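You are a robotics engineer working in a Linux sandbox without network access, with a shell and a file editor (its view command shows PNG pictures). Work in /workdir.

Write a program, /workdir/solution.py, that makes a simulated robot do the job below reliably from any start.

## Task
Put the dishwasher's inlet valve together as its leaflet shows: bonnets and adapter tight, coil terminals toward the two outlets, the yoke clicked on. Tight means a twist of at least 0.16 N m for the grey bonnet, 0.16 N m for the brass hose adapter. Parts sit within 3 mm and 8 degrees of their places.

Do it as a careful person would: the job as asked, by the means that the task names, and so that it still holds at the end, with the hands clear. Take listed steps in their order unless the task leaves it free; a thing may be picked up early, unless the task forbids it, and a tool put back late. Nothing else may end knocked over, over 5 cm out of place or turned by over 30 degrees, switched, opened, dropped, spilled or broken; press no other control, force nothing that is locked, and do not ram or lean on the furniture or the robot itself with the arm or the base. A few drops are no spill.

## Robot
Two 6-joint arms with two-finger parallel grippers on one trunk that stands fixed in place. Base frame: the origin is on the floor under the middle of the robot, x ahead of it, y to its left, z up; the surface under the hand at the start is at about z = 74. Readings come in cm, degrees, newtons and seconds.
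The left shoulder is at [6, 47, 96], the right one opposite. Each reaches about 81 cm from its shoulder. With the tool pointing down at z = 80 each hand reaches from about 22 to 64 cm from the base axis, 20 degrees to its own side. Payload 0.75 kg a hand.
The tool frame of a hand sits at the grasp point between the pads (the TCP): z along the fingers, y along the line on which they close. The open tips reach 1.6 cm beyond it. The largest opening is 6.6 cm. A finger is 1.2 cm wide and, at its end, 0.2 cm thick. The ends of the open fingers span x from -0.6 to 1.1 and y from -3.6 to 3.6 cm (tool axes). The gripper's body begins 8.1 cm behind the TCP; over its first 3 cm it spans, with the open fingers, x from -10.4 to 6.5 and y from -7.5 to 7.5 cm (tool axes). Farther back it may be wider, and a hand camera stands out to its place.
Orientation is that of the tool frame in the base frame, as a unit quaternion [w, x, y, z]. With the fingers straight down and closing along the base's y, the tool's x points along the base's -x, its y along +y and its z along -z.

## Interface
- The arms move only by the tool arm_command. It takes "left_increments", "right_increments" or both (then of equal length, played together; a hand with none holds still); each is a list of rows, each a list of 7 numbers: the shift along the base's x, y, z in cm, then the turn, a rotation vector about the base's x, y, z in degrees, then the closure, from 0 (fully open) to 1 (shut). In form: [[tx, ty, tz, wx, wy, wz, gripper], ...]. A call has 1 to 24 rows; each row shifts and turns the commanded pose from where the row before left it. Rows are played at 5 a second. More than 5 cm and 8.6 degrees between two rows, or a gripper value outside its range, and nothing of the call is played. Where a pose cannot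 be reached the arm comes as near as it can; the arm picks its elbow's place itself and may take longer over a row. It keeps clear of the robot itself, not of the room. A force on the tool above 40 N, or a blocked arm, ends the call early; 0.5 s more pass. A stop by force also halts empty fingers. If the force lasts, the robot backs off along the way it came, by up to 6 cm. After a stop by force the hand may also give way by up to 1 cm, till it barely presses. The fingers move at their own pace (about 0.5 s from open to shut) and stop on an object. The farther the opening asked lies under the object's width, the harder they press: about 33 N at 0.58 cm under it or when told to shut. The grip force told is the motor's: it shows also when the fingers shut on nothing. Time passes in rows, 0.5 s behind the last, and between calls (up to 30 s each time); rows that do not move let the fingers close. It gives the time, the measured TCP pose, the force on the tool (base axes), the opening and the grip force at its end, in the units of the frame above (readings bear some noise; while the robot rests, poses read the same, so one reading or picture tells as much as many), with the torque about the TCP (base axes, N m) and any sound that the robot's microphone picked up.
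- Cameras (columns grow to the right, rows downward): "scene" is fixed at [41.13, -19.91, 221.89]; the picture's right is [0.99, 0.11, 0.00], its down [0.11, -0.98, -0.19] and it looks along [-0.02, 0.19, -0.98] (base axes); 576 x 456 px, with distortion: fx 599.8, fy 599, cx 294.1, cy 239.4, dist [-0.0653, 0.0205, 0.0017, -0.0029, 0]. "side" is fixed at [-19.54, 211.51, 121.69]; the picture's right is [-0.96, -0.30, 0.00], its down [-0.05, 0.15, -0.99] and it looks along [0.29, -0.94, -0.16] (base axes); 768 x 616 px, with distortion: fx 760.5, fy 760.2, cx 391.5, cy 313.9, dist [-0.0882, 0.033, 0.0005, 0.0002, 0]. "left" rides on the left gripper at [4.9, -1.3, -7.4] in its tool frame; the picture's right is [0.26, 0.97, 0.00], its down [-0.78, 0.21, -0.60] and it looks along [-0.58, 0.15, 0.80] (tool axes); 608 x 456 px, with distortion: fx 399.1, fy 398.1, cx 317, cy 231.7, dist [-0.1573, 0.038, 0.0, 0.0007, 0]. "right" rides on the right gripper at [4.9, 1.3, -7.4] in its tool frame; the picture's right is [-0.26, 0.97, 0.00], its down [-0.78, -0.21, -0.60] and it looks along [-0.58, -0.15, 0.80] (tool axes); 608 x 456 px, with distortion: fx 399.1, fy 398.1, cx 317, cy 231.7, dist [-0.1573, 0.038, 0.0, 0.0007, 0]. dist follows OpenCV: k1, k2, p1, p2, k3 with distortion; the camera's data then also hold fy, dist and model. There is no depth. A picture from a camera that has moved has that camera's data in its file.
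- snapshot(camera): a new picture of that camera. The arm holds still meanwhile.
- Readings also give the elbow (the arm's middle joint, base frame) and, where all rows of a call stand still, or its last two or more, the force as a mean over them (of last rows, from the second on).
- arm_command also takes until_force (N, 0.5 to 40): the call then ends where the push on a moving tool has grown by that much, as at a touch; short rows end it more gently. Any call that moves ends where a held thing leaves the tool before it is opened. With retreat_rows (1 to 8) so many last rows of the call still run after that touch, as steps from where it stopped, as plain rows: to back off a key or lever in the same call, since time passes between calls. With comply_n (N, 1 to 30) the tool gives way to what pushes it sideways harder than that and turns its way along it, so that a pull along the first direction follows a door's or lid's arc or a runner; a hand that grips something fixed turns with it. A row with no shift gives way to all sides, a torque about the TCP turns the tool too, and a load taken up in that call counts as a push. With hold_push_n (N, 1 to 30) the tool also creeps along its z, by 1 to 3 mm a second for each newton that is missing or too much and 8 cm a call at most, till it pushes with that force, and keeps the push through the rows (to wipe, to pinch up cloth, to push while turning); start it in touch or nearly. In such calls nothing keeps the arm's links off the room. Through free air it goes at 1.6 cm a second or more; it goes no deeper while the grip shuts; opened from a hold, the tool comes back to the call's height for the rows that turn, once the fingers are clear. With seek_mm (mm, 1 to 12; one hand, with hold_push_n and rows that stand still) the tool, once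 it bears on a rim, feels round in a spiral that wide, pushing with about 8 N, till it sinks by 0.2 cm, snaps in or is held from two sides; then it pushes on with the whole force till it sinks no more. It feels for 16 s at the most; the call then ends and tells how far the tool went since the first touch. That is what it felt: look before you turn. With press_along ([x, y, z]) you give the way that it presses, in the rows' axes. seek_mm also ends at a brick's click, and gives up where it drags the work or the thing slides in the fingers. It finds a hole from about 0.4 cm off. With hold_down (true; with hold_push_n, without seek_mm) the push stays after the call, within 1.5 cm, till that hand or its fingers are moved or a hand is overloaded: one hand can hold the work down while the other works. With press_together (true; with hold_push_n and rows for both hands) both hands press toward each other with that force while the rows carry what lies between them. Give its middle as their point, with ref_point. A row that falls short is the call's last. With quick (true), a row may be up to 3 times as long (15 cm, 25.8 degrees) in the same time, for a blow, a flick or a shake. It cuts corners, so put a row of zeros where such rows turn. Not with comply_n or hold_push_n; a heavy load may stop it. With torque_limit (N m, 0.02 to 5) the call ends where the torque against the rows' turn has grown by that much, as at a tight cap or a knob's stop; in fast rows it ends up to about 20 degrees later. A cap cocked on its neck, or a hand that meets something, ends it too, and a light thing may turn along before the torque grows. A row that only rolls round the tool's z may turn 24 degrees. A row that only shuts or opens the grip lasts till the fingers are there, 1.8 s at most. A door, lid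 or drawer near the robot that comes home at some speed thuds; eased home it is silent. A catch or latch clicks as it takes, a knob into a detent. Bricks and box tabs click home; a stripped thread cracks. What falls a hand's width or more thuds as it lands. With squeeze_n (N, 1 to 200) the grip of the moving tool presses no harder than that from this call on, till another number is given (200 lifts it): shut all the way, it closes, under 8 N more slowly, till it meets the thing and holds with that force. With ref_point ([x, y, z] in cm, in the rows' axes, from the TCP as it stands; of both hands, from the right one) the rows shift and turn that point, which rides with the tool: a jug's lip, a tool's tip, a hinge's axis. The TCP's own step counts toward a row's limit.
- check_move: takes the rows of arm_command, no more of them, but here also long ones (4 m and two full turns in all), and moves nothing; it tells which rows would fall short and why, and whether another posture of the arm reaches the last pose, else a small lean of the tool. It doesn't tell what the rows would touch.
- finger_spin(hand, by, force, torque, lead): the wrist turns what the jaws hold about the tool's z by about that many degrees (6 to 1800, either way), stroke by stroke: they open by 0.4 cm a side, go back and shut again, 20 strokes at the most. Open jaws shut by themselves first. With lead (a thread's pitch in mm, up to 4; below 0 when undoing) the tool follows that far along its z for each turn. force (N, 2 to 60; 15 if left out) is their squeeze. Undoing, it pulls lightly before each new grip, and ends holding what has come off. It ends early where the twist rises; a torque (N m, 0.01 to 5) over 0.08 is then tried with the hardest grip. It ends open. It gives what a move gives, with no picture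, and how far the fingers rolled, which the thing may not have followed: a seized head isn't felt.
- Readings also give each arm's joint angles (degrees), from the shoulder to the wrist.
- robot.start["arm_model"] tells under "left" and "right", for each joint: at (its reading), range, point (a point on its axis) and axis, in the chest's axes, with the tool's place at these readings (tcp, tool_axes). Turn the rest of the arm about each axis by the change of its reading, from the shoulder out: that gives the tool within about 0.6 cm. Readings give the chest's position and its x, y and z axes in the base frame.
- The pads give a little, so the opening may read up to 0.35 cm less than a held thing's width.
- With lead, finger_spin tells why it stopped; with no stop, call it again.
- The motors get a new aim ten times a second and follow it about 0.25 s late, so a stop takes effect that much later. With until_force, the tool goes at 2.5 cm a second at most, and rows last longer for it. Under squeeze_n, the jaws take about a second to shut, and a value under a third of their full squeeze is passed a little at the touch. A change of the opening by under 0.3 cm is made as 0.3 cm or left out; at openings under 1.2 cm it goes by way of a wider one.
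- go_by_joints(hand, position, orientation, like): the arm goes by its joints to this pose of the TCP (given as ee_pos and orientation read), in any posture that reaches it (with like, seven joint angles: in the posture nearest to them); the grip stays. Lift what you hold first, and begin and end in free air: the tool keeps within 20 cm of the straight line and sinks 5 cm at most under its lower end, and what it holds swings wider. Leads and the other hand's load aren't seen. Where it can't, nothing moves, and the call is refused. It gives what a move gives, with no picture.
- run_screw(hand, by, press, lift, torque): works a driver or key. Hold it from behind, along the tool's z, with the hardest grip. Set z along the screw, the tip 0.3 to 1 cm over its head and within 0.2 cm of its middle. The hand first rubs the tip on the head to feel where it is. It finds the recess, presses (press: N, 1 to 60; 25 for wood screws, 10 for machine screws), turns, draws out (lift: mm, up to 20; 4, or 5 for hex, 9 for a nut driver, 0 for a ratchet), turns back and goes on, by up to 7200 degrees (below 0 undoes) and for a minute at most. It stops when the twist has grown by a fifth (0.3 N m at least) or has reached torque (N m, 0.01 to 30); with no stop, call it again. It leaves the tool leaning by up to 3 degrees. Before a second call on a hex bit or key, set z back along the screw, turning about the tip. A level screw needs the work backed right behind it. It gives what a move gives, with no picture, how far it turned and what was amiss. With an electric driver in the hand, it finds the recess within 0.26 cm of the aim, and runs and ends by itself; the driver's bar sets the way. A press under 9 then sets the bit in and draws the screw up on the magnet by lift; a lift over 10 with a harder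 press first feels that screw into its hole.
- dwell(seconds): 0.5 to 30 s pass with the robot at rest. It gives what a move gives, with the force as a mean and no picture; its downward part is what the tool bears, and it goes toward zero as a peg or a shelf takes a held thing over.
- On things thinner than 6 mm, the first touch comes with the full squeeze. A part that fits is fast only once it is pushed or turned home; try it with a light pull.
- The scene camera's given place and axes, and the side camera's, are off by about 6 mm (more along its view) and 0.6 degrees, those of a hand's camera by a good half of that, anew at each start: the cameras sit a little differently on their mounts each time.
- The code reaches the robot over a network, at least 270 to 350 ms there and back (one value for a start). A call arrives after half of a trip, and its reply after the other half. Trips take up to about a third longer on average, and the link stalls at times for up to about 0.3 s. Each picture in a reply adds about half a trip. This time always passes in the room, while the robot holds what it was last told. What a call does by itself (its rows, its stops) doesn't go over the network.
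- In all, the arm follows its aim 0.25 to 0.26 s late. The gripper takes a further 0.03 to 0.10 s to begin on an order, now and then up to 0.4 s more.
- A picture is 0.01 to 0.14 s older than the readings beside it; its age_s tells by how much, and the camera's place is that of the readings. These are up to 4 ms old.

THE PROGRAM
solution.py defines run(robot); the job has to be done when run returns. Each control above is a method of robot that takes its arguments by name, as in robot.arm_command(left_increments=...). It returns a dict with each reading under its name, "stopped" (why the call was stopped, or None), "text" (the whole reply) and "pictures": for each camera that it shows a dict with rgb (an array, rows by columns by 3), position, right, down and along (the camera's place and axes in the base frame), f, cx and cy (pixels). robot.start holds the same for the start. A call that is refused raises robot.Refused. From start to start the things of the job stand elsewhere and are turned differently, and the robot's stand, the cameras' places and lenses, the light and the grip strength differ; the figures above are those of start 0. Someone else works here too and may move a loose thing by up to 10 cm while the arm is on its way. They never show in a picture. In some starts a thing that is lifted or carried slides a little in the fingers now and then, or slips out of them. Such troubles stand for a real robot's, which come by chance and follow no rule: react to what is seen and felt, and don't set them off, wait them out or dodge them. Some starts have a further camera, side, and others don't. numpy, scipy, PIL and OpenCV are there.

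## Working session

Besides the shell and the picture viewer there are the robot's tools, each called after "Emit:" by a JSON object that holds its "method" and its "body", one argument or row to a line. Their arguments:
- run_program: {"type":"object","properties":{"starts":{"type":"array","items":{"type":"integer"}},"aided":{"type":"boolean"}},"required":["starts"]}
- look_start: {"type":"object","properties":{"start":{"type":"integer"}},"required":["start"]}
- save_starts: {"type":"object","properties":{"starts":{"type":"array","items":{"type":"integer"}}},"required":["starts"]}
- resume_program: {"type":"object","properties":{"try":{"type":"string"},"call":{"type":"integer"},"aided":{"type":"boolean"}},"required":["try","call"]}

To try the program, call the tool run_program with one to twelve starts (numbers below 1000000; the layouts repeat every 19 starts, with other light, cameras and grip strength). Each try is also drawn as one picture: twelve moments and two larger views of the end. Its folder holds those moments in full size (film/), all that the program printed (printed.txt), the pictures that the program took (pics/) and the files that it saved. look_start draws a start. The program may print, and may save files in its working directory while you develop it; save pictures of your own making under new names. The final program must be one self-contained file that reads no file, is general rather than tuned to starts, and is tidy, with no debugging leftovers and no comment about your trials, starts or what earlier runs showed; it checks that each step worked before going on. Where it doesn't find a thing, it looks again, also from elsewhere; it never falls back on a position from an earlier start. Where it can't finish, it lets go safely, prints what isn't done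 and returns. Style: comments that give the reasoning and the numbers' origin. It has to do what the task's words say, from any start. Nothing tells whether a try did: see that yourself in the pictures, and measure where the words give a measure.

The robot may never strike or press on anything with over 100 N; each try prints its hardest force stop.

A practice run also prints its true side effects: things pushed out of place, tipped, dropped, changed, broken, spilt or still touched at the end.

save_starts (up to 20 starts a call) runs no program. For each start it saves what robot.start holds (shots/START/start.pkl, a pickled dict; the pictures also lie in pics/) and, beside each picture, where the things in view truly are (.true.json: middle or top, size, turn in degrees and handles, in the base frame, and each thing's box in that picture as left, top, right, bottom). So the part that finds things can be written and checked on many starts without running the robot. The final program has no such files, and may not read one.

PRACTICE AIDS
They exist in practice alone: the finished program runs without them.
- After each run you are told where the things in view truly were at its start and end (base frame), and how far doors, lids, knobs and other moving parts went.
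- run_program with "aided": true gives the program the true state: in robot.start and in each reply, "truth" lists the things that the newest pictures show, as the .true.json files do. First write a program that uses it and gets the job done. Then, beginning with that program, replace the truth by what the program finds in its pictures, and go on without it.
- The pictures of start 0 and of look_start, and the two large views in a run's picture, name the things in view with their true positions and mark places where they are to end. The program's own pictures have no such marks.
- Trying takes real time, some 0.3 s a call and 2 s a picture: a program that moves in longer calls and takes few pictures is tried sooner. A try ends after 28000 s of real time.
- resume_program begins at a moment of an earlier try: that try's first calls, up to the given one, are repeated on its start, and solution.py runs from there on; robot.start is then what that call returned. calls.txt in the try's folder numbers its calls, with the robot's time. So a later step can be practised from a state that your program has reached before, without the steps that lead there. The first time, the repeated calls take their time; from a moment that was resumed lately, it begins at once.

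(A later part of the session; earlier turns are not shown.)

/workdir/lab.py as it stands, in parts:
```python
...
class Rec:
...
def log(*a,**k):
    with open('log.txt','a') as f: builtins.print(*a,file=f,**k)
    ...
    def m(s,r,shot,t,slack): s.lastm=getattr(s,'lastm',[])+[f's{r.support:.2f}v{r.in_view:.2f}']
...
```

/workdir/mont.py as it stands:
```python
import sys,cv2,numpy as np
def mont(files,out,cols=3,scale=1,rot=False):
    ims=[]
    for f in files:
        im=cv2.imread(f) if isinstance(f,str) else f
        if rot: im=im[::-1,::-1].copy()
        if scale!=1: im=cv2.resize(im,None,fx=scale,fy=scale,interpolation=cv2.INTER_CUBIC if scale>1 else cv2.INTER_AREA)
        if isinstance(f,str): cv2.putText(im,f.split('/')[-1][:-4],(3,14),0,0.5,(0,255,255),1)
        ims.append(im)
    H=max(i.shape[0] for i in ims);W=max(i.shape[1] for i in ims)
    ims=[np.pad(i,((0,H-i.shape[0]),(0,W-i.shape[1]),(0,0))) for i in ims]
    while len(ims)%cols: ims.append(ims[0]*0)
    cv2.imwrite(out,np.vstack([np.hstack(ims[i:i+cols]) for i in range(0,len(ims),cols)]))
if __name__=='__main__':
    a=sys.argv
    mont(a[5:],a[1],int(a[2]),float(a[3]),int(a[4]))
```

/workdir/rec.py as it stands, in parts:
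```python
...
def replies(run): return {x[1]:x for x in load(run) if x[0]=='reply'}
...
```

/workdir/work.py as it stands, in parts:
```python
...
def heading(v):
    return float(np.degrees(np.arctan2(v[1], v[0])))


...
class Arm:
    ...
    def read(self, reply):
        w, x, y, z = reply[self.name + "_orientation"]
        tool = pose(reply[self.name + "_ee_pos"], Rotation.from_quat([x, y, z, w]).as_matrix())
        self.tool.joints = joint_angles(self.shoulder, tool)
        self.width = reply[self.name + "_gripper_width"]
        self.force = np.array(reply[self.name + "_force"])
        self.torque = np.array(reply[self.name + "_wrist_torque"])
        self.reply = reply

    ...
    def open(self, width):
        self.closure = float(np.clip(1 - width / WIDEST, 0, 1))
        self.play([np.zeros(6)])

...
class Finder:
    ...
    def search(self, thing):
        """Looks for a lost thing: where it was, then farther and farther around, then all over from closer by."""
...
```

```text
truly, parts that move: brown starter box right front ear turns from 90 (shut) to 0 (open) degrees: -0 at the start, -0 to -0 on the way, -0 at the end; brown starter box inner wall turns from 90 (shut) to 0 (open) degrees: 0 at the start, 0 to 0 on the way, 0 at the end; brown starter box right back ear turns from 90 (shut) to 0 (open) degrees: 0 at the start, 0 to 0 on the way, 0 at the end; brown starter box right lid wing turns from 90 (shut) to 0 (open) degrees: 0 at the start, 0 to 0 on the way, 0 at the end; brown starter box back wall turns from 90 (shut) to 0 (open) degrees: -0 at the start, -0 to -0 on the way, -0 at the end; brown starter box wall top turns from 90 (shut) to 0 (open) degrees: -0 at the start, -0 to -0 on the way, -0 at the end; brown starter box right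 side turns from 90 (shut) to 0 (open) degrees: 0 at the start, 0 to 0 on the way, 0 at the end; brown starter box left front ear turns from 90 (shut) to 0 (open) degrees: -0 at the start, -0 to -0 on the way, -0 at the end
[608] Setback: the bonnet didn't enter its seat.
[853] The valve is put together.
calls 853 pics 210 t 2532.7 cpu 73 MB 241

start 30: the program ran to its end; ended at 2525 s after 841 calls; force stops 0; side effects: none; picture: runs/043_start30/film.png
truly, at the start (base frame, cm): inlet valve body middle [45.2, 14.0, 76.5], turned -90.0 degrees; red diaphragm middle [29.4, 30.0, 74.8], turned -131.0 degrees; steel plunger middle [48.2, 35.8, 76.0], turned -94.0 degrees; blue coil middle [31.4, 1.3, 75.5], turned 92.0 degrees; red diaphragm middle [45.6, 0.9, 74.8], turned -13.0 degrees; steel plunger middle [68.2, 35.3, 76.0], turned -18.0 degrees; orange coil middle [33.6, 17.6, 75.5], turned 94.0 degrees; green flow restrictor middle [56.6, 22.8, 74.6], turned -120.0 degrees; yellow strainer middle [52.0, -2.7, 75.0], turned 69.0 degrees; grey bonnet middle [55.9, 9.8, 75.7], turned -176.0 degrees; grey bonnet middle [44.6, 29.1, 75.7], turned 81.0 degrees; black yoke middle [47.9, -8.5, 75.0], turned -9.0 degrees; brass hose adapter middle [36.5, -14.7, 75.9], turned 50.0 degrees; plunger block middle [37.1, 30.4, 74.8], turned -99.0 degrees; brown starter box inner wall middle [41.1, -21.8, 74.1], turned to 0.0 degrees (shut 90.0, open 0.0); brown starter box wall top middle [41.1, -24.3, 74.1], turned to -0.0 degrees (shut 90.0, open 0.0)
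truly, at the end (base frame, cm): inlet valve body middle [46.2, 13.9, 76.5], turned -93.0 degrees; red diaphragm middle [45.1, 17.0, 77.6], turned -134.0 degrees; steel plunger middle [45.0, 17.0, 79.6], turned -129.0 degrees; blue coil middle [44.3, 17.0, 80.1], turned -92.0 degrees; red diaphragm middle [44.8, 11.1, 77.6], turned -17.0 degrees; steel plunger middle [44.8, 11.0, 79.6], turned -52.0 degrees; orange coil middle [43.9, 11.1, 80.1], turned -92.0 degrees; green flow restrictor middle [50.2, 13.8, 77.2], turned -129.0 degrees; yellow strainer middle [50.2, 13.8, 78.9], turned 13.0 degrees; grey bonnet middle [44.7, 11.0, 79.6], turned -149.0 degrees; grey bonnet middle [45.0, 17.0, 79.6], turned -156.0 degrees; black yoke middle [44.9, 14.0, 82.6], turned 87.0 degrees; brass hose adapter middle [50.3, 13.7, 79.9], turned -113.0 degrees; brown starter box right lid wing middle [30.7, -54.9, 74.1], turned to 0.0 degrees (shut 90.0, open 0.0); brown starter box right back ear middle [29.7, -45.7, 74.1], turned to 0.0 degrees (shut 90.0, open 0.0); brown starter box back wall middle [41.1, -45.8, 74.1], turned to -0.0 degrees (shut 90.0, open 0.0)
truly, parts that move: brown starter box inner wall turns from 90 (shut) to 0 (open) degrees: 0 at the start, 0 to 0 on the way, 0 at the end; brown starter box wall top turns from 90 (shut) to 0 (open) degrees: -0 at the start, -0 to -0 on the way, -0 at the end; brown starter box right front ear turns from 90 (shut) to 0 (open) degrees: -0 at the start, -0 to -0 on the way, -0 at the end; brown starter box right back ear turns from 90 (shut) to 0 (open) degrees: 0 at the start, 0 to 0 on the way, 0 at the end; brown starter box right lid wing turns from 90 (shut) to 0 (open) degrees: 0 at the start, 0 to 0 on the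 way, 0 at the end; brown starter box back wall turns from 90 (shut) to 0 (open) degrees: -0 at the start, -0 to -0 on the way, -0 at the end; brown starter box front wall turns from 90 (shut) to 0 (open) degrees: -0 at the start, -0 to -0 on the way, -0 at the end; brown starter box left front ear turns from 90 (shut) to 0 (open) degrees: -0 at the start, -0 to -0 on the way, -0 at the end
[841] The valve is put together.
calls 841 pics 196 t 2525.0 cpu 62 MB 238

start 31: the program ran to its end; ended at 2775 s after 928 calls; force stops 0; side effects: none; picture: runs/043_start31/film.png
truly, at the start (base frame, cm): inlet valve body middle [43.6, 8.6, 76.5], turned 156.0 degrees; red diaphragm middle [35.6, 25.2, 74.8], turned -120.0 degrees; steel plunger middle [51.7, -5.8, 76.0], turned 138.0 degrees; blue coil middle [52.7, -12.2, 75.5], turned 99.0 degrees; red diaphragm middle [59.5, 18.4, 74.8], turned -119.0 degrees; steel plunger middle [61.9, 7.1, 76.0], turned 36.0 degrees; orange coil middle [41.8, -10.5, 75.5], turned -18.0 degrees; green flow restrictor middle [36.5, -19.6, 74.6], turned 162.0 degrees; yellow strainer middle [33.7, -9.9, 75.0], turned 102.0 degrees; grey bonnet middle [44.0, 29.3, 75.7], turned 96.0 degrees; grey bonnet middle [59.4, 12.5, 75.7], turned -172.0 degrees; black yoke middle [63.9, -12.9, 75.0], turned 80.0 degrees; brass hose adapter middle [59.0, -23.2, 75.9], turned 28.0 degrees; brown starter box right front ear middle [34.7, -31.7, 74.1], turned to -0.0 degrees (shut 90.0, open 0.0); brown starter box inner wall middle [46.1, -26.8, 74.1], turned to 0.0 degrees (shut 90.0, open 0.0); brown starter box wall top middle [46.1, -29.3, 74.1], turned to -0.0 degrees (shut 90.0, open 0.0)
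truly, at the end (base frame, cm): inlet valve body middle [42.5, 12.4, 76.5], turned 161.0 degrees; red diaphragm middle [45.8, 12.7, 77.6], turned -126.0 degrees; steel plunger middle [40.1, 14.7, 79.6], turned 161.0 degrees; blue coil middle [46.0, 13.5, 80.1], turned 162.0 degrees; red diaphragm middle [40.1, 14.7, 77.6], turned 141.0 degrees; steel plunger middle [45.8, 12.7, 79.6], turned -32.0 degrees; orange coil middle [40.4, 15.4, 80.1], turned 162.0 degrees; green flow restrictor middle [41.2, 8.6, 77.2], turned -46.0 degrees; yellow strainer middle [41.2, 8.6, 78.9], turned -53.0 degrees; grey bonnet middle [45.8, 12.7, 79.6], turned -143.0 degrees; grey bonnet middle [40.1, 14.7, 79.6], turned -142.0 degrees; black yoke middle [43.0, 13.7, 82.6], turned 162.0 degrees; brass hose adapter middle [41.2, 8.6, 79.9], turned -147.0 degrees; brown starter box right back ear middle [34.7, -50.7, 74.1], turned to 0.0 degrees (shut 90.0, open 0.0); brown starter box right side middle [34.7, -41.3, 74.1], turned to 0.0 degrees (shut 90.0, open 0.0); brown starter box right lid wing middle [35.7, -59.9, 74.1], turned to 0.0 degrees (shut 90.0, open 0.0)
truly, parts that move: brown starter box right front ear turns from 90 (shut) to 0 (open) degrees: -0 at the start, -0 to -0 on the way, -0 at the end; brown starter box inner wall turns from 90 (shut) to 0 (open) degrees: 0 at the start, 0 to 0 on the way, 0 at the end; brown starter box wall top turns from 90 (shut) to 0 (open) degrees: -0 at the start, -0 to -0 on the way, -0 at the end; brown starter box right back ear turns from 90 (shut) to 0 (open) degrees: 0 at the start, 0 to 0 on the way, 0 at the end; brown starter box right side turns from 90 (shut) to 0 (open) degrees: 0 at the start, 0 to 0 on the way, 0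 at the end; brown starter box right lid wing turns from 90 (shut) to 0 (open) degrees: 0 at the start, 0 to 0 on the way, 0 at the end; brown starter box front wall turns from 90 (shut) to 0 (open) degrees: -0 at the start, -0 to -0 on the way, -0 at the end; brown starter box left front ear turns from 90 (shut) to 0 (open) degrees: -0 at the start, -0 to -0 on the way, -0 at the end
[161] Setback: the strainer isn't where it should be.
[559] Setback: the bonnet didn't enter its seat.
[928] The valve is put together.
calls 928 pics 222 t 2774.8 cpu 65 MB 272
```

```bash
cd /workdir; for s in 23 27; do echo $s; grep '^==' runs/043_start$s/log.txt | cut -c1-150; done; grep -n -B14 -A6 "doesn't sit" runs/043_start23/log.txt | cut -c1-190
```

```text
23
== [202] t=553 done restrictor [0.04 5.4  2.67] true [0.03 5.39 3.3 ] t0 y-55 body[39.3, 11.8] -81.0
== [257] t=722 done strainer [0.02 5.38 3.9 ] true [0.09 5.29 4.9 ] t0 y-7 body[39.3, 11.9] -80.0
== [393] t=1146 done adapter [-0.    5.41  4.01] true [0.03 5.39 5.9 ] t0 y151 body[39.4, 11.8] -81.0
== [426] t=1244 done diaphragm [-3.   -0.02  2.8 ] true [-3.02 -0.04  3.6 ] t0 y69 body[39.5, 11.9] -82.0
== [491] t=1428 done diaphragm [ 3.05 -0.06  2.81] true [ 3.03 -0.09  3.6 ] t0 y-41 body[39.5, 11.8] -82.0
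== [527] t=1532 done plunger [-3.01 -0.    3.56] true [-2.91  0.04  5.6 ] t0 y92 body[39.5, 11.8] -82.0
== [567] t=1651 done plunger [3.14 0.01 3.66] true [ 3.13 -0.1   5.6 ] t0 y171 body[39.5, 11.8] -82.0
== [696] t=2063 done bonnet [-3.03 -0.    2.52] true [-2.99  0.    5.6 ] t0 y150 body[39.6, 11.9] -83.0
== [813] t=2415 done bonnet [ 2.97 -0.02  2.53] true [ 2.99 -0.02  5.6 ] t0 y-47 body[39.9, 11.8] -85.0
== [865] t=2554 done blue coil [-2.99 -0.04  4.57] true [-3.  -0.8  6.1] t0 y0 body[39.9, 11.8] -85.0
== [905] t=2674 done orange coil [2.96 0.02 4.65] true [ 2.92 -0.81  6.1 ] t0 y0 body[39.9, 11.8] -85.0
== [962] t=2848 done yoke [-0.07 -0.04  7.68] true [ 0.08 -0.06  8.6 ] t0 y0 body[40.3, 11.7] -85.0
27
== [161] t=455 done restrictor [0.   5.4  2.63] true [-0.09  5.36  3.3 ] t0 y-156 body[36.3, 7.4] 3.0
== [202] t=590 done strainer [0.03 5.41 3.92] true [-0.09  5.36  4.9 ] t0 y42 body[36.3, 7.3] 3.0
== [348] t=1053 done adapter [0.01 5.41 4.03] true [0.01 5.35 5.9 ] t0 y172 body[36.1, 7.2] 3.0
== [377] t=1136 done diaphragm [-3.05 -0.07  2.84] true [-3.1  -0.04  3.6 ] t0 y-58 body[36.1, 7.1] 4.0
== [407] t=1229 done diaphragm [3.04 0.01 2.82] true [3.06 0.04 3.6 ] t0 y21 body[35.8, 6.9] 2.0
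== [432] t=1294 done plunger [-2.99  0.14  3.08] true [-3.05  0.06  5.6 ] t0 y43 body[35.8, 6.9] 2.0
== [467] t=1401 done plunger [ 2.99 -0.02  3.68] true [2.96 0.05 5.6 ] t0 y-50 body[35.8, 6.9] 2.0
== [607] t=1835 done bonnet [-2.94  0.    2.47] true [-3.   -0.05  5.6 ] t0 y93 body[36.1, 6.9] 0.0
== [742] t=2254 done bonnet [2.97 0.03 2.55] true [3.02 0.   5.6 ] t0 y99 body[36.3, 6.9] -1.0
== [775] t=2355 done blue coil [-3.09 -0.05  4.65] true [-3.   -0.75  6.1 ] t0 y-1 body[36.2, 6.8] 0.0
== [831] t=2518 done orange coil [2.98 0.03 4.66] true [ 3.1  -0.75  6.1 ] t0 y0 body[36.2, 6.8] 0.0
== [873] t=2638 done yoke [ 0.04 -0.    7.67] true [0.   0.05 8.6 ] t0 y-1 body[36.5, 6.5] 0.0
269-  [452] valve body True s0.75v1.40 d [-0.  0.  0.] err[-0.2 -8.9  0.1] tilt 0/0
270-  [452] diaphragm True s0.79v0.93 d [ 0.  0. -0.] err[ 0.1 -8.6 -0.1] tilt 0/0
271-  [456] aimed [ 0.2  0.2 -1. ]
272-  [457] valve body True s0.71v1.43 d [-0.  0.  0.] err[-0.2 -8.9  0.1] tilt 0/0
273-  [457] diaphragm True s0.79v0.93 d [ 0.  0. -0.] err[ 0.3 -8.7 -0.2] tilt 0/1
274-  [458] bear 0.81 F [-3.   3.4  3.9]
275-  [459] down 1.1 [ 2.3 -1.8  2.8] F [-1.9  1.   2.6] true [ 3.14 -0.    4.1 ] t6 y-41 body[39.6, 11.8] -82.0
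276- [459] inserted [3.21 0.21 3.19] true [ 3.14 -0.    4.1 ] t6 y-41 body[39.6, 11.8] -82.0
277-  [462] valve body True s0.77v1.76 d [ 0.8 -1.1 -0. ] err[ 0.6 -9.   0.1] tilt 0/0
278-  [462] diaphragm True s0.71v0.91 d [-1.7  1.3  4.3] err[-1.6 -7.2  1.4] tilt 5/19
279-  [465] valve body True s0.79v2.47 d [ 0.1  0.  -0. ] err[ 0.6 -8.9  0.1] tilt 0/0
280-  [465] diaphragm True s0.64v0.95 d [-0.1  0.1  0.1] err[-1.7 -7.1  1.5] tilt 6/19
281-  [467] valve body True s0.77v1.95 d [ 0.  -0.1 -0. ] err[ 0.6 -9.   0. ] tilt 0/0
282-  [467] diaphragm True s0.48v1.01 s0.87v1.00 d [ 1.5 -1.5 -2. ] err[-0.1 -8.8 -0.5] tilt 19/19
283:!! [467] Setback: the diaphragm doesn't sit well.
284- [467] to grip diaphragm left at [38.57  7.74 77.92] tilt 19 pitch 0
285-  [471] valve body True s0.78v1.16 d [-0.  -0.1  0. ] err[ 0.6 -9.   0.1] tilt 0/0
286-  [471] diaphragm True s0.82v1.00 d [-0.  -0.1  0.2] err[-0.1 -8.8 -0.3] tilt 19/19
287-  [473] aimed [ 0.6 -0.6 -0.1]
288-  [474] valve body True s0.70v1.21 d [ 0. -0.  0.] err[ 0.6 -9.1  0.1] tilt 0/0
289-  [474] diaphragm True s0.77v1.00 d [0.  0.1 0.4] err[-0.2 -8.7 -0.1] tilt 19/19
```

```bash
cd /workdir; grep -B42 "didn't enter" runs/043_start14/log.txt | grep -v 'valve body' | cut -c1-170 | head -80
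```

```text
  [708] bonnet True s0.63v1.02 d [-0.  0.  0.] err[ 1.7 -1.7 -1.4] tilt 0/0
  [713] aimed [ 0.8 -0.3  0.7]
  [714] bonnet True s0.63v1.02 d [-0.  0. -0.] err[ 1.3 -1.4 -2. ] tilt 0/0
  [719] aimed [-0.2 -0.6 -0.2]
  [720] bonnet True s0.62v1.02 d [-0. -0.  0.] err[ 1.1 -1.4 -2.1] tilt 0/0
  [721] aimed [ 0.2 -0.5  1.4]
  [722] bonnet True s0.64v1.02 d [-0. -0. -0.] err[ 1.6 -1.3 -0.9] tilt 0/0
  [726] aimed [0.5 0.2 0.3]
  [727] bonnet True s0.62v1.03 d [-0. -0. -0.] err[ 1.9 -1.9 -1.5] tilt 0/0
  [729] aimed [0.3 0.4 0.7]
  [730] bonnet True s0.62v1.02 d [-0.  0. -0.] err[ 1.6 -1.5 -2. ] tilt 0/0
  [731] down 2.8 [0.3 0.2 3.9] F [ 2.5 -1.8  9.2] true [2.85 0.19 6.5 ] t0 y-74 body[44.3, 18.4] -171.0
  [732] bonnet True s0.64v1.02 d [ 0. -0.  0.] err[ 1.8 -1.6 -1.8] tilt 0/0
  [734] bonnet True s0.64v1.02 d [-0.   0.1  0. ] err[ 1.6 -1.1 -1.1] tilt 0/0
  [739] aimed [ 0.1 -1.4 -0.2]
  [740] bonnet True s0.62v1.02 d [ 0. -0.  0.] err[ 1.5 -1.4 -1.7] tilt 0/0
  [744] aimed [ 0.1  0.2 -0.2]
  [745] bonnet True s0.62v1.02 d [-0. -0. -0.] err[ 1.  -1.9 -2. ] tilt 0/0
  [748] aimed [-0.1  0.1  0.2]
  [749] bonnet True s0.64v1.02 d [-0. -0.  0.] err[ 1.1 -2.1 -1.1] tilt 0/0
  [751] aimed [0.1 0.1 0.6]
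  [752] bonnet True s0.64v1.02 d [-0.  0. -0.] err[ 1.3 -2.  -1. ] tilt 0/0
  [754] aimed [-0.1  0.6 -0. ]
  [755] bonnet True s0.64v1.02 d [-0.  0. -0.] err[ 1.2 -1.6 -1.6] tilt 0/0
  [757] aimed [0.1 0.6 0.4]
  [758] bonnet True s0.63v1.02 d [-0. -0.  0.] err[ 1.5 -1.7 -1. ] tilt 0/0
  [759] down 2.8 [0.8 0.1 3.7] F [ 0.5 -0.9  8.3] true [2.85 0.19 6.5 ] t0 y-74 body[44.3, 18.4] -171.0
  [760] bonnet True s0.62v1.03 s0.61v1.03 s0.61v1.03 d [-0.  0.  0.] err[ 2.2 -2.  -1.9] tilt 0/1
  [762] bonnet True s0.63v1.02 d [-0.1  0.2  0.1] err[ 1.3 -1.9 -1.4] tilt 1/1
!! [762] Setback: the bonnet didn't enter its seat.
--
  [796] bonnet True s0.62v1.03 d [-0. -0. -0.] err[ 1.9 -1.1 -1.5] tilt 0/1
  [798] aimed [-0.2  0.3  1.1]
  [799] bonnet True s0.64v1.02 d [ 0. -0.  0.] err[ 1.9 -1.6 -1.4] tilt 0/1
  [804] aimed [-0.3 -0.3 -0.4]
  [805] bonnet True s0.64v1.02 d [ 0. -0.  0.] err[ 1.8 -2.1 -1.6] tilt 0/0
  [808] aimed [ 0.1  0.3 -1.3]
  [809] bonnet True s0.64v1.02 d [ 0. -0.  0.] err[ 1.5 -1.7 -1.7] tilt 0/0
  [814] aimed [ 0.9  0.1 -0.1]
  [815] bonnet True s0.64v1.01 d [ 0.3 -0.4 -3.4] err[ 1.6 -1.3 -0.9] tilt 1/2
  [817] aimed [-0.6  0.3  0.7]
  [818] bonnet True s0.62v1.02 d [-0.   0.1 -0.2] err[ 1.9 -1.9 -1.1] tilt 0/0
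  [819] down 2.8 [ 0.3 -0.3  3.9] F [ 0.1 -0.7  9.6] true [2.87 0.29 6.5 ] t0 y-75 body[44.3, 18.4] -171.0
  [820] bonnet True s0.64v1.02 d [-0.  0. -0.] err[ 1.7 -1.6 -1.9] tilt 0/1
  [822] bonnet True s0.66v1.02 d [-0.   0.2 -0. ] err[ 2.1 -1.8 -1.8] tilt 1/0
  [827] aimed [0.6 0.2 0.2]
  [828] bonnet True s0.63v1.03 d [-0. -0. -0.] err[ 1.8 -2.2 -1.4] tilt 0/1
  [833] aimed [ 0.6 -0.4  1. ]
  [834] bonnet True s0.61v1.03 s0.62v1.02 s0.62v1.02 d [-0. -0. -0.] err[ 1.8 -1.3 -1.7] tilt 0/1
  [838] aimed [0.3 0.2 0.2]
  [839] bonnet True s0.61v1.01 s0.59v1.01 s0.59v1.01 d [ 0.  -0.1  0. ] err[ 1.7 -2.  -2.3] tilt 0/1
  [840] aimed [-0.1  0.5  0.7]
  [841] bonnet True s0.64v1.01 d [ 0. -0. -0.] err[ 1.3 -1.6 -1.8] tilt 1/1
  [843] aimed [ 0.5  0.2 -0.6]
  [844] bonnet True s0.58v1.01 s0.58v1.00 s0.58v1.00 d [ 0. -0.  0.] err[ 2.  -1.9 -2. ] tilt 1/1
  [847] aimed [0.6 0.1 0.3]
  [848] bonnet True s0.61v1.02 s0.58v1.01 s0.59v1.01 d [ 0. -0. -0.] err[ 1.3 -1.9 -1.5] tilt 0/1
  [849] down 2.8 [0.8 0.  3.8] F [0.4 0.1 6.3] true [2.77 0.3  6.5 ] t1 y-75 body[44.3, 18.4] -171.0
  [850] bonnet True s0.65v1.02 d [ 0. -0. -0.] err[ 1.2 -0.9 -1.6] tilt 0/1
  [852] bonnet True s0.67v1.02 d [ 0.1 -0.  -0.1] err[ 2.  -1.9 -1.7] tilt 0/0
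!! [852] Setback: the bonnet didn't enter its seat.
```

```bash
cd /workdir; awk '/\[6[5-9][0-9]\]/||/\[70[0-9]\]/' runs/043_start14/log.txt | cut -c1-170 | head -70; echo; awk '/\[8[5-9][0-9]\]/||/\[90[0-9]\]/' runs/043_start14/log.txt | cut -c1-170 | head -70
```

```text
  [652] bonnet True s0.46v0.81 s0.46v0.81 s0.46v0.81 d [ 0.2 -0.1  0.5] err[ 3.5 -2.3  0. ] tilt 20/21
  [655] aimed [-0.9 -0.7 -1.2]
  [656] bonnet True s0.55v0.81 s0.55v0.81 s0.55v0.81 d [-0.1  0.  -0.2] err[ 3.8 -3.1 -0.1] tilt 21/21
  [657] down 0.8 [-0.4 -0.6  2.2] F [-4.2 -5.8  5.1] true [12.11 15.83  3.6 ] t21 y86 body[44.3, 18.4] -171.0
  [662] bonnet True s0.77v1.21 d [  7.1 -18.9  -0.1] err[ 3.7 -2.5 -0.1] tilt 0/0
 [662] set down [30.71  0.64 85.65]
 [662] to grip bonnet left at [35.67  0.05 76.94] tilt 0 pitch 0
  [666] bonnet True s0.81v1.17 d [-0.6  0.3 -0.1] err[ 3.1 -2.2 -0.2] tilt 0/0
  [668] aimed [ 0.4 -0.6  1.3]
  [669] bonnet True s0.83v1.16 d [-0.  -0.  -0.1] err[ 3.1 -2.2 -0.2] tilt 0/0
  [670] down 2.8 [-0.3 -0.6  1.6] F [ 1.7 -0.7  1.9] 
  [671] shut 1.75
 [671] gripped bonnet left tilt 0 pitch 0 w 1.75/1.91 at [35.53  0.09 79.58] q [-58.  51.  61.   0.  67.   3.]
  [673] bonnet True s0.75v1.02 d [0.1 0.2 0.3] err[ 2.8 -3.1 -1. ] tilt 0/0
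 [673] to insert
  [676] valve body True s0.77v0.71 d [-0.  0.  0.] err[ 2.1 -2.1  0.1] tilt 0/0
  [676] bonnet True s0.67v1.02 d [-0.1  0.  -0. ] err[ 2.1 -1.1 -1. ] tilt 0/0
  [678] aimed [0.1 0.8 0.3]
  [679] valve body True s0.84v0.60 d [0. 0. 0.] err[ 2.1 -2.1  0.1] tilt 0/0
  [679] bonnet True s0.67v1.02 d [-0.  0. -0.] err[ 2.2 -1.1 -0.9] tilt 0/0
  [680] down 2.4 [-0.1  1.1 -0.3] F [-0.3 -0.3  1.5] true [2.94 0.07 8.8 ] t0 y-71 body[44.3, 18.4] -171.0
  [681] aimed [-0.1  0.3  0.1]
  [682] valve body True s0.85v0.40 d [ 0. -0. -0.] err[ 2.1 -2.1  0.1] tilt 0/0
  [682] bonnet True s0.66v1.02 d [-0.  0. -0.] err[ 1.9 -1.6 -0.9] tilt 0/0
  [687] aimed [-0.4 -1.6 -0.4]
  [688] valve body True s0.83v0.36 d [ 0. -0.  0.] err[ 2.2 -2.1  0.1] tilt 0/0
  [688] bonnet True s0.69v1.02 d [-0.  0. -0.] err[ 1.7 -1.4 -1.1] tilt 0/0
  [693] aimed [ 0.7 -0.3 -0.4]
  [694] valve body True s0.82v0.37 d [0. 0. 0.] err[ 2.2 -2.1  0.1] tilt 0/0
  [694] bonnet True s0.59v1.01 s0.59v1.01 s0.59v1.01 d [ 0.1 -0.2 -2.6] err[ 2.  -1.2 -0.8] tilt 0/1
  [697] aimed [-0.1  0.3  0.8]
  [698] valve body True s0.87v0.39 d [0. 0. 0.] err[ 2.2 -2.1  0.1] tilt 0/0
  [698] bonnet True s0.64v1.03 d [-0.1  0.1 -0.3] err[ 2.1 -2.  -1.4] tilt 0/1
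  [699] down 2.8 [ 0.7 -0.2  4.1] F [-0.3 -0.4  9.2] true [2.85 0.19 6.5 ] t0 y-74 body[44.3, 18.4] -171.0
  [700] bonnet True s0.64v1.03 d [-0.1  0.  -0.1] err[ 1.9 -1.9 -1.5] tilt 1/0
  [702] valve body True s0.81v0.66 d [-0.1  0.1  0. ] err[ 2.  -1.9  0.1] tilt 0/0
  [702] bonnet True s0.64v1.03 d [-0.1  0.2 -0.2] err[ 1.4 -1.1 -1.6] tilt 1/1
  [707] aimed [-0.4  0.5 -0.6]
  [708] valve body True s0.87v0.40 d [ 0.1 -0.1  0. ] err[ 2.1 -2.1  0.1] tilt 0/0
  [708] bonnet True s0.63v1.02 d [-0.  0.  0.] err[ 1.7 -1.7 -1.4] tilt 0/0

  [850] bonnet True s0.65v1.02 d [ 0. -0. -0.] err[ 1.2 -0.9 -1.6] tilt 0/1
  [852] valve body True s0.76v0.64 d [-0.1 -0.1  0. ] err[ 2.3 -2.4  0.2] tilt 0/0
  [852] bonnet True s0.67v1.02 d [ 0.1 -0.  -0.1] err[ 2.  -1.9 -1.7] tilt 0/0
!! [852] Setback: the bonnet didn't enter its seat.
  [854] bonnet True s0.63v1.02 d [ 0.  0. -0.] err[ 1.7 -1.7 -2.1] tilt 0/0
 [854] to set down
  [857] bonnet True s0.80v1.02 d [-0.   0.   0.1] err[ 1.7 -2.3 -2. ] tilt 1/1
  [860] aimed [-0.1  0.7 -0.4]
  [861] bonnet True s0.81v1.02 d [-0.   0.   0.1] err[ 1.3 -2.5 -1.7] tilt 0/0
  [862] down 0.8 [0.7 0.4 1. ] F [ 1.2 -0.3  2.4] true [  5.25 -13.45   3.2 ] t0 y141 body[44.3, 18.4] -171.0
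  [867] bonnet True s0.88v1.19 d [-1.9  1.  -0.2] err[ 1.7 -2.5 -0.2] tilt 0/0
 [867] set down [34.58 32.36 84.95]
 [867] to grip bonnet left at [36.87 32.14 76.93] tilt 0 pitch 0
  [870] bonnet True s0.89v1.17 d [ 0.   0.  -0.1] err[ 1.7 -2.5 -0.2] tilt 0/0
  [873] aimed [-0.2 -0.9  0.5]
  [874] bonnet True s0.81v1.16 d [ 0.1 -0.  -0.1] err[ 1.8 -2.6 -0.3] tilt 0/0
  [875] down 2.8 [ 0.3 -0.3  1.6] F [ 1.5 -1.7  1.6] 
  [876] shut 1.75
 [876] gripped bonnet left tilt 0 pitch 0 w 1.75/1.91 at [36.77 32.17 79.48] q [-26.  18. 123.   0.  37.  35.]
  [878] bonnet True s0.72v1.02 d [-0.4  0.6  0. ] err[ 1.1 -3.  -0.5] tilt 0/0
 [878] to insert
  [881] valve body True s0.74v0.70 d [ 0. -0.  0.] err[ 2.2 -2.5  0.3] tilt 0/0
  [881] bonnet True s0.65v1.01 d [-0.  0. -0.] err[ 1.8 -1.7 -0.8] tilt 1/0
  [883] aimed [-0.4  0.1  0.4]
  [884] valve body True s0.81v0.61 d [ 0. -0.  0.] err[ 2.2 -2.5  0.4] tilt 0/0
  [884] bonnet True s0.65v1.01 d [-0.  0. -0.] err[ 1.2 -1.5 -0.9] tilt 1/0
  [885] down 2.4 [-0.7  0.4  1.6] F [ 1.1 -0.6  1.9] true [2.95 0.17 9.  ] t0 y-44 body[44.3, 18.4] -171.0
  [886] aimed [-0.1  0.3 -0.7]
  [887] valve body True s0.86v0.39 d [ 0. -0.  0.] err[ 2.3 -2.5  0.4] tilt 0/0
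  [887] bonnet True s0.66v1.00 d [ 0. -0.  0.] err[ 1.6 -1.5 -1.1] tilt 1/0
  [889] aimed [-0.2  0.3  0.6]
  [890] valve body True s0.79v0.40 d [-0.  0.  0.] err[ 2.2 -2.5  0.4] tilt 0/0
  [890] bonnet True s0.64v1.01 d [ 0.1 -0.2 -3.1] err[ 1.6 -2.3  0.1] tilt 1/1
  [892] aimed [-0.1  0.3  0. ]
  [893] valve body True s0.87v0.40 d [0. 0. 0.] err[ 2.3 -2.5  0.4] tilt 0/0
  [893] bonnet True s0.60v1.01 s0.59v1.01 s0.58v1.02 d [-0.1  0.1 -0.2] err[ 1.6 -2.1 -0.7] tilt 1/1
  [895] aimed [-0.2  0.6  0.1]
  [896] valve body True s0.86v0.39 d [ 0. -0.  0.] err[ 2.3 -2.5  0.4] tilt 0/0
  [896] bonnet True s0.59v1.01 s0.59v1.01 s0.60v1.01 d [-0.   0.  -0.1] err[ 1.4 -1.8 -0.5] tilt 1/1
  [897] down 2.8 [-0.7  1.1  1.5] F [ 0.6 -0.7  5.4] true [ 3.02 -0.04  6.2 ] t0 y-40 body[44.4, 18.3] -171.0
  [898] bonnet True s0.60v1.01 s0.60v1.01 s0.60v1.01 d [-0.   0.  -0.1] err[ 2.  -2.4 -0.9] tilt 0/0
 [898] inserted [2.97 0.03 3.06] true [ 3.02 -0.04  6.2 ] t0 y-40 body[44.4, 18.3] -171.0
  [899] shut 1.73
  [900] roll 84  z 82.94 F [-2.6  2.1 14.4] T 0.07 w 1.73 [([44.4, 18.3, 76.5], -171.0)]
  [901] roll 83  z 82.89 F [ 2.  -2.1 14.9] T 0.13 w 1.73 [([44.4, 18.3, 76.5], -171.0), ([41.3, 19.1, 80.1], -17.0)]
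  [902] roll 83  z 82.78 F [ 0.8 -0.6 17.1] T 0.12 w 1.73 [([44.5, 18.3, 76.5], -171.0), ([41.3, 19.1, 80.1], -102.0)]
  [903] roll 56  z 82.71 F [-0.7 -0.2 16.9] T 0.11 w 1.73 [([44.5, 18.3, 76.5], -171.0), ([41.3, 19.1, 80.0], -158.0)]
  [907] valve body True s0.89v0.48 d [ 1.2 -1.   0. ] err[ 1.5 -2.4  0.4] tilt 0/0
  [907] bonnet True s0.66v1.16 d [-0.2  0.1 -1.1] err[ 1.5 -2.1 -0.3] tilt 0/0
 [907] to grip bonnet left at [41.45 18.89 79.92] tilt 0 pitch 0
```

```bash
cd /workdir; cat rp.py; cat rr.py; cat rec.py
```

```text
"""pictures of a run by call number"""
import glob,json,sys,cv2,numpy as np
from mont import mont
def files(run):
    calls=[int(l.split()[0]) for l in open(f'/workdir/runs/{run}/calls.txt') if 'snapshot' in l]
    F=sorted((f for f in glob.glob(f'/workdir/runs/{run}/pics/*.png') if not f.split('/')[-1].startswith('000')),key=lambda f:int(f.split('/')[-1].split('_')[0]))
    return dict(zip(calls,F))
def data(f):
    d=json.load(open(f[:-4]+'.json')); d['rgb']=cv2.imread(f)[:,:,::-1]; return d
if __name__=='__main__':
    F=files(sys.argv[1]); ims=[]
    for c in sys.argv[4:]:
        im=cv2.imread(F[int(c)]); cv2.putText(im,c,(3,20),0,.7,(0,255,255),2); ims.append(im)
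    mont(ims,'/workdir/v/a.png',int(sys.argv[2]),float(sys.argv[3]))
"""python3 rr.py RUN first last: replies with the true state of what is near the hand"""
from rec import *
R=replies(sys.argv[1])
for n in range(int(sys.argv[2]),int(sys.argv[3])+1):
    _,_,name,k,r=R[n]
    if name=='snapshot': print(n,'snap'); continue
    h=k.get('hand') or ('left' if 'left_increments' in k else 'right'); T=r.get('truth') or []
    body=next((x for x in T if 'valve body' in x['name']),None); near=[x for x in T if x['name'] in KINDS and x is not body and norm(np.array(x['centre'][:2])-r[h+'_ee_pos'][:2])<3.5]
    near=sorted(near,key=lambda x:-x['centre'][2])[:int(sys.argv[4]) if len(sys.argv)>4 else 1]
    print(n,name[:3],len(k.get(h+'_increments',[])),{a:b for a,b in k.items() if a in('hold_push_n','torque_limit')}.values().__repr__()[12:-1],r[h+'_ee_pos'],r[h+'_force'],r[h+'_wrist_torque'],r[h+'_gripper_width'],
      body and (body['centre'][:2],body['yaw'],body['tilt']),[(x['name'].split()[-1],apply(inv(place_of(body)),x['centre']).round(2).tolist() if body else x['centre'],x['yaw'],x['tilt']) for x in near],'STOP' if r['stopped'] else '',*[l for l in r['text'].split('\n') if 'heard' in l])
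"""reads a traced run's rec.pkl"""
from lab import *
import glob
def load(run):
    out=[]
    with open(f'/workdir/runs/{run}/rec.pkl','rb') as f:
        try:
            while True: out.append(pickle.load(f))
        except EOFError: pass
    return out
def replies(run): return {x[1]:x for x in load(run) if x[0]=='reply'}
def state(run,n):
    s=[x for x in load(run) if x[0]=='state' and x[1]<=n][-1]; return s[1],pickle.loads(s[2])
```

```bash
cd /workdir; cat > bias.py <<'E'
"""relative error (part - body) just before the last stroke, in the tool's level axes"""
import re,sys,glob
from rec import *
num=lambda s:np.array([float(x) for x in re.findall(r'-?\d+\.?\d*',s)])
rows={}
for run in sorted(sum([glob.glob(f'runs/{p}*') for p in sys.argv[1:]],[])):
    R=replies(run[5:]); L=open(run+'/log.txt').read().split('\n'); ins=False; arm=None; E=[]
    for l in L:
        if m:=re.search(r'gripped (.*) (left|right) tilt',l): kind,arm=m[1],m[2]
        if 'to insert' in l: ins=True; E=[]; b=None
        if ins and (m:=re.search(r'\[(\d+)\] valve body True.*err\[(.*)\]',l)): b=(m[1],num(m[2]))
        elif ins and b and (m:=re.search(r'\[(\d+)\] %s True.*err\[(.*)\]'%kind,l)) and m[1]==b[0]:
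            n=int(m[1]); r=R[n-1][4]
            if arm+'_orientation' in r:
                w,x,y,z=r[arm+'_orientation']; M=Rotation.from_quat([x,y,z,w]).as_matrix()
                h=heading(M[:,0]); E.append(rot(-h*Z)@(num(m[2])-b[1]))
        if ins and ('inserted' in l or 'Setback' in l):
            ins=False
            if E: rows.setdefault(kind,[]).append((run[5:],arm,np.mean(E,0),len(E),'inserted' in l))
for k,v in rows.items():
    for a in ('left','right'):
        e=np.array([x[2] for x in v if x[1]==a])
        if len(e): print(f'{k:12s} {a:5s} n={len(e):3d} mean',e.mean(0),'sd',e.std(0))
for k in ('bonnet','adapter'):
    for x in rows[k]:
        if x[3]>9 or not x[4]: print(k,*x)
E
python3 bias.py 043 039
```

```text
restrictor   left  n= 20 mean [0.11 0.04 0.37] sd [0.43 0.42 0.32]
restrictor   right n=  8 mean [-0.17  0.02  0.77] sd [0.52 0.41 0.38]
strainer     left  n= 21 mean [ 0.09 -0.05  0.3 ] sd [0.46 0.52 0.24]
strainer     right n=  4 mean [-0.01  0.37  0.21] sd [0.34 0.37 0.32]
adapter      left  n= 21 mean [0.01 0.19 0.  ] sd [0.34 0.49 0.2 ]
adapter      right n=  3 mean [ 0.29 -0.19  0.13] sd [0.45 0.39 0.31]
diaphragm    left  n= 50 mean [-0.2  -0.09 -0.38] sd [0.45 0.34 0.33]
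diaphragm    right n=  2 mean [-0.18 -0.12 -0.06] sd [0.24 0.15 0.21]
plunger      left  n= 48 mean [-0.31  0.01 -0.5 ] sd [0.59 0.4  1.16]
plunger      right n=  3 mean [ 0.36  0.39 -1.49] sd [0.82 0.38 1.87]
bonnet       left  n= 47 mean [-0.3   0.06 -0.91] sd [0.46 0.41 0.28]
bonnet       right n=  6 mean [-0.11 -0.08 -0.45] sd [0.18 0.41 0.37]
blue coil    left  n= 15 mean [0.05 0.28 0.56] sd [0.44 0.49 0.42]
blue coil    right n=  6 mean [0.36 0.   0.52] sd [0.82 0.38 0.36]
orange coil  left  n= 18 mean [0.04 0.17 0.35] sd [0.47 0.48 0.3 ]
orange coil  right n=  4 mean [-0.31 -0.05  0.36] sd [0.47 0.35 0.23]
yoke         left  n= 11 mean [0.02 0.22 0.51] sd [0.67 0.4  0.24]
yoke         right n= 12 mean [ 0.01 -0.21  0.22] sd [0.53 0.27 0.56]
bonnet 039_start14 left [-0.25  0.21 -1.48] 11 True
bonnet 039_start14 left [-0.16  0.74 -0.99] 8 False
bonnet 043_start14 left [-0.76 -0.28 -1.5 ] 21 False
bonnet 043_start14 left [-0.79 -0.26 -1.74] 20 False
bonnet 043_start28 left [-0.17  0.14 -0.94] 16 True
bonnet 043_start29 left [ 0.1   0.58 -0.74] 9 False
bonnet 043_start31 left [ 0.82 -0.29 -0.91] 9 False
```

```bash
cd /workdir; for f in runs/0{3,4}*/log.txt; do awk -v f=$f '/gripped/{g=$0} /to insert|to set down/{ph=$2" "$3" "$4" "$1} /gripped/{ph="lift"} /slipped out/{split(g,a," "); print f, a[1], a[3], "|", ph, "|", $2}' $f; done
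```

```text
runs/036_start2/log.txt [737] orange | to set down [739] | [740]
runs/036_start8/log.txt [182] adapter | to set down [184] | [185]
runs/036_start9/log.txt [263] adapter | lift | [264]
runs/036_start9/log.txt [875] blue | to set down [877] | [878]
runs/039_start25/log.txt [744] bonnet | to set down [746] | [747]
runs/039_start25/log.txt [968] orange | to insert  [970] | [971]
runs/039_start27/log.txt [1031] yoke | to insert  [1033] | [1049]
runs/043_start25/log.txt [534] bonnet | lift | [535]
```

```bash
cd /workdir; grep -A12 -B4 "orange coil slipped" runs/039_start25/log.txt | cut -c1-170; grep '!!' runs/039_start25/log.txt | cut -c1-150 | tail -8; python3 rr.py 039_start25 970 974 2 | cut -c1-330; echo; grep -A10 -B22 "yoke slipped" runs/039_start27/log.txt | grep -v 'valve body' | cut -c1-170;  grep '!!' runs/039_start27/log.txt | cut -c1-150 | tail -4
```

```text
  [968] shut 3.54
 [968] gripped orange coil right tilt 1 pitch 0 w 3.54/3.62 at [30.32  2.98 77.2 ] q [ 64.  53.  60.  -1.  67. -60.]
  [970] orange coil True s0.68v1.03 d [ 0.1 -0.1 -0.1] err[2.9 3.4 0.3] tilt 1/1
 [970] to insert
!! [971] Setback: the orange coil slipped out of the fingers.
 [972] to relocate orange coil [31.14  1.29 82.77]
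 [978] find orange coil True [31.    4.13 75.51] err[2.9 3.5 0.1] tilt 0/0
 [978] relocated orange coil lost=False [31.    4.13 75.51] err[2.9 3.5 0.1] tilt 0/0
 [978] to grip orange coil right at [31.    4.13 75.51] tilt 0 pitch 0
  [983] orange coil True s0.71v1.04 d [0.4 0.1 0.1] err[3.3 3.6 0.1] tilt 0/0
  [985] aimed [-0.4 -0.5 -0.1]
  [986] orange coil True s0.72v1.05 d [-0. -0. -0.] err[3.2 3.6 0.1] tilt 0/0
  [987] down 2.4 [-0.2  0.3  1.6] F [0.5 1.9 2.1]
  [988] shut 3.54
 [988] gripped orange coil right tilt 0 pitch 0 w 3.54/3.62 at [30.3   4.99 77.27] q [ 65.  58.  50.  -1.  72. -69.]
  [990] orange coil True s0.71v1.03 d [ 0.  -0.  -0.4] err[2.5 3.8 0.2] tilt 2/1
 [990] to insert
!! [212] Setback: the restrictor didn't enter its seat.
!! [277] Setback: the strainer didn't enter its seat.
!! [747] Setback: the bonnet slipped out of the fingers.
!! [971] Setback: the orange coil slipped out of the fingers.
!! [1048] The valve is put together.
970 snap
971 arm 19 [] [30.57, 1.53, 84.44] [-4.2, -7.0, 0.4] [-0.1, -0.01, -0.05] 0.71 ([35.9, -9.1], -3.0, 0) [('coil', [-5.87, 13.96, 1.5], 38.0, 0)] STOP
972 arm 1 [] [30.58, 1.6, 84.42] [-4.4, -8.3, 0.8] [0.07, -0.01, -0.02] 1.9 ([35.9, -9.1], -3.0, 0) [('coil', [-5.87, 13.96, 1.5], 38.0, 0)] 
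973 arm 24 [] [31.31, -50.23, 103.46] [4.5, -0.4, 1.6] [0.04, -0.07, 0.06] 1.9 ([35.9, -9.1], -3.0, 0) [] 
974 arm 2 [] [31.16, -50.32, 103.45] [1.3, 0.3, 1.4] [-0.05, -0.08, 0.05] 1.9 ([35.9, -9.1], -3.0, 0) [] 

 [1010] inserted [2.99 0.07 4.8 ] true [ 2.99 -0.7   6.1 ] t0 y1 body[37.3, 6.9] -5.0
  [1013] orange coil True s0.71v0.84 d [-0.2  0.5  0.6] err[-4.6  6.4  0.4] tilt 0/0
== [1013] t=3155 done orange coil [2.96 0.03 4.65] true [ 2.99 -0.7   6.1 ] t0 y1 body[37.3, 6.9] -5.0
 [1013] to grip yoke right at [ 54.36 -18.01  74.94] tilt 30 pitch 30
  [1018] yoke True s0.83v1.31 d [-0.1 -0.2  0.1] err[-2.5  7.7  0. ] tilt 0/0
  [1023] aimed [1.  0.6 0.6]
  [1024] yoke True s0.78v1.31 d [-0.  -0.1  0. ] err[-2.5  7.6  0.1] tilt 0/0
  [1025] down 1.6 [-0.5  0.2 -2.4] F [-5.7 -5.4  2.9]
  [1030] aimed [2.6 2.3 4.2]
  [1031] shut 1.69
 [1031] gripped yoke right tilt 30 pitch 30 w 1.69/1.94 at [ 53.83 -17.33  76.92] q [ 42.  50.  73. -40.  52. -90.]
  [1033] yoke True s0.82v0.96 d [ 0.8 -0.3 -0.6] err[-2.8  7.2 -0.3] tilt 0/0
 [1033] to insert
  [1035] yoke True s0.79v0.95 d [ 0. -0. -0.] err[-4.   6.6  0.3] tilt 0/0
  [1040] aimed [-0.6  2.   3. ]
  [1041] yoke True s0.78v0.98 d [ 0.   0.  -2.7] err[-4.6  6.2  0.3] tilt 0/1
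  [1046] aimed [ 1.6 -0.1 -0.1]
  [1047] yoke True s0.81v0.97 d [ 0.  -0.  -0.1] err[-4.   5.9  0.6] tilt 0/1
!! [1049] Setback: the yoke slipped out of the fingers.
 [1050] to relocate yoke [37.11  5.57 85.25]
  [1055] yoke True s0.38v1.02 s0.43v0.91 d [-0.5  0.6 -2.2] err[-4.2 30.2 -3.3] tilt 5/40
  [1057] yoke True s0.66v0.62 d [ 0.4  2.8 -5. ] err[-3.9 32.9 -8.4] tilt 2/40
 [1057] relocated yoke lost=False [36.71  6.49 81.81] err[-3.9 32.9 -8.4] tilt 2/40
 [1057] to grip yoke left at [36.71  6.49 81.81] tilt 2 pitch 0
  [1060] yoke True s0.68v0.47 d [ 0.7  0.  -1.3] err[-3.2 32.9 -9.7] tilt 2/40
  [1062] aimed [ 0.7 -0.  -0.9]
!! [1086] Setback: the fingers didn't close squarely on the yoke.
!! [1097] Setback: the fingers didn't close squarely on the yoke.
!! [1107] Setback: the yoke isn't where it should be.
!! [1153] The valve is put together.
```

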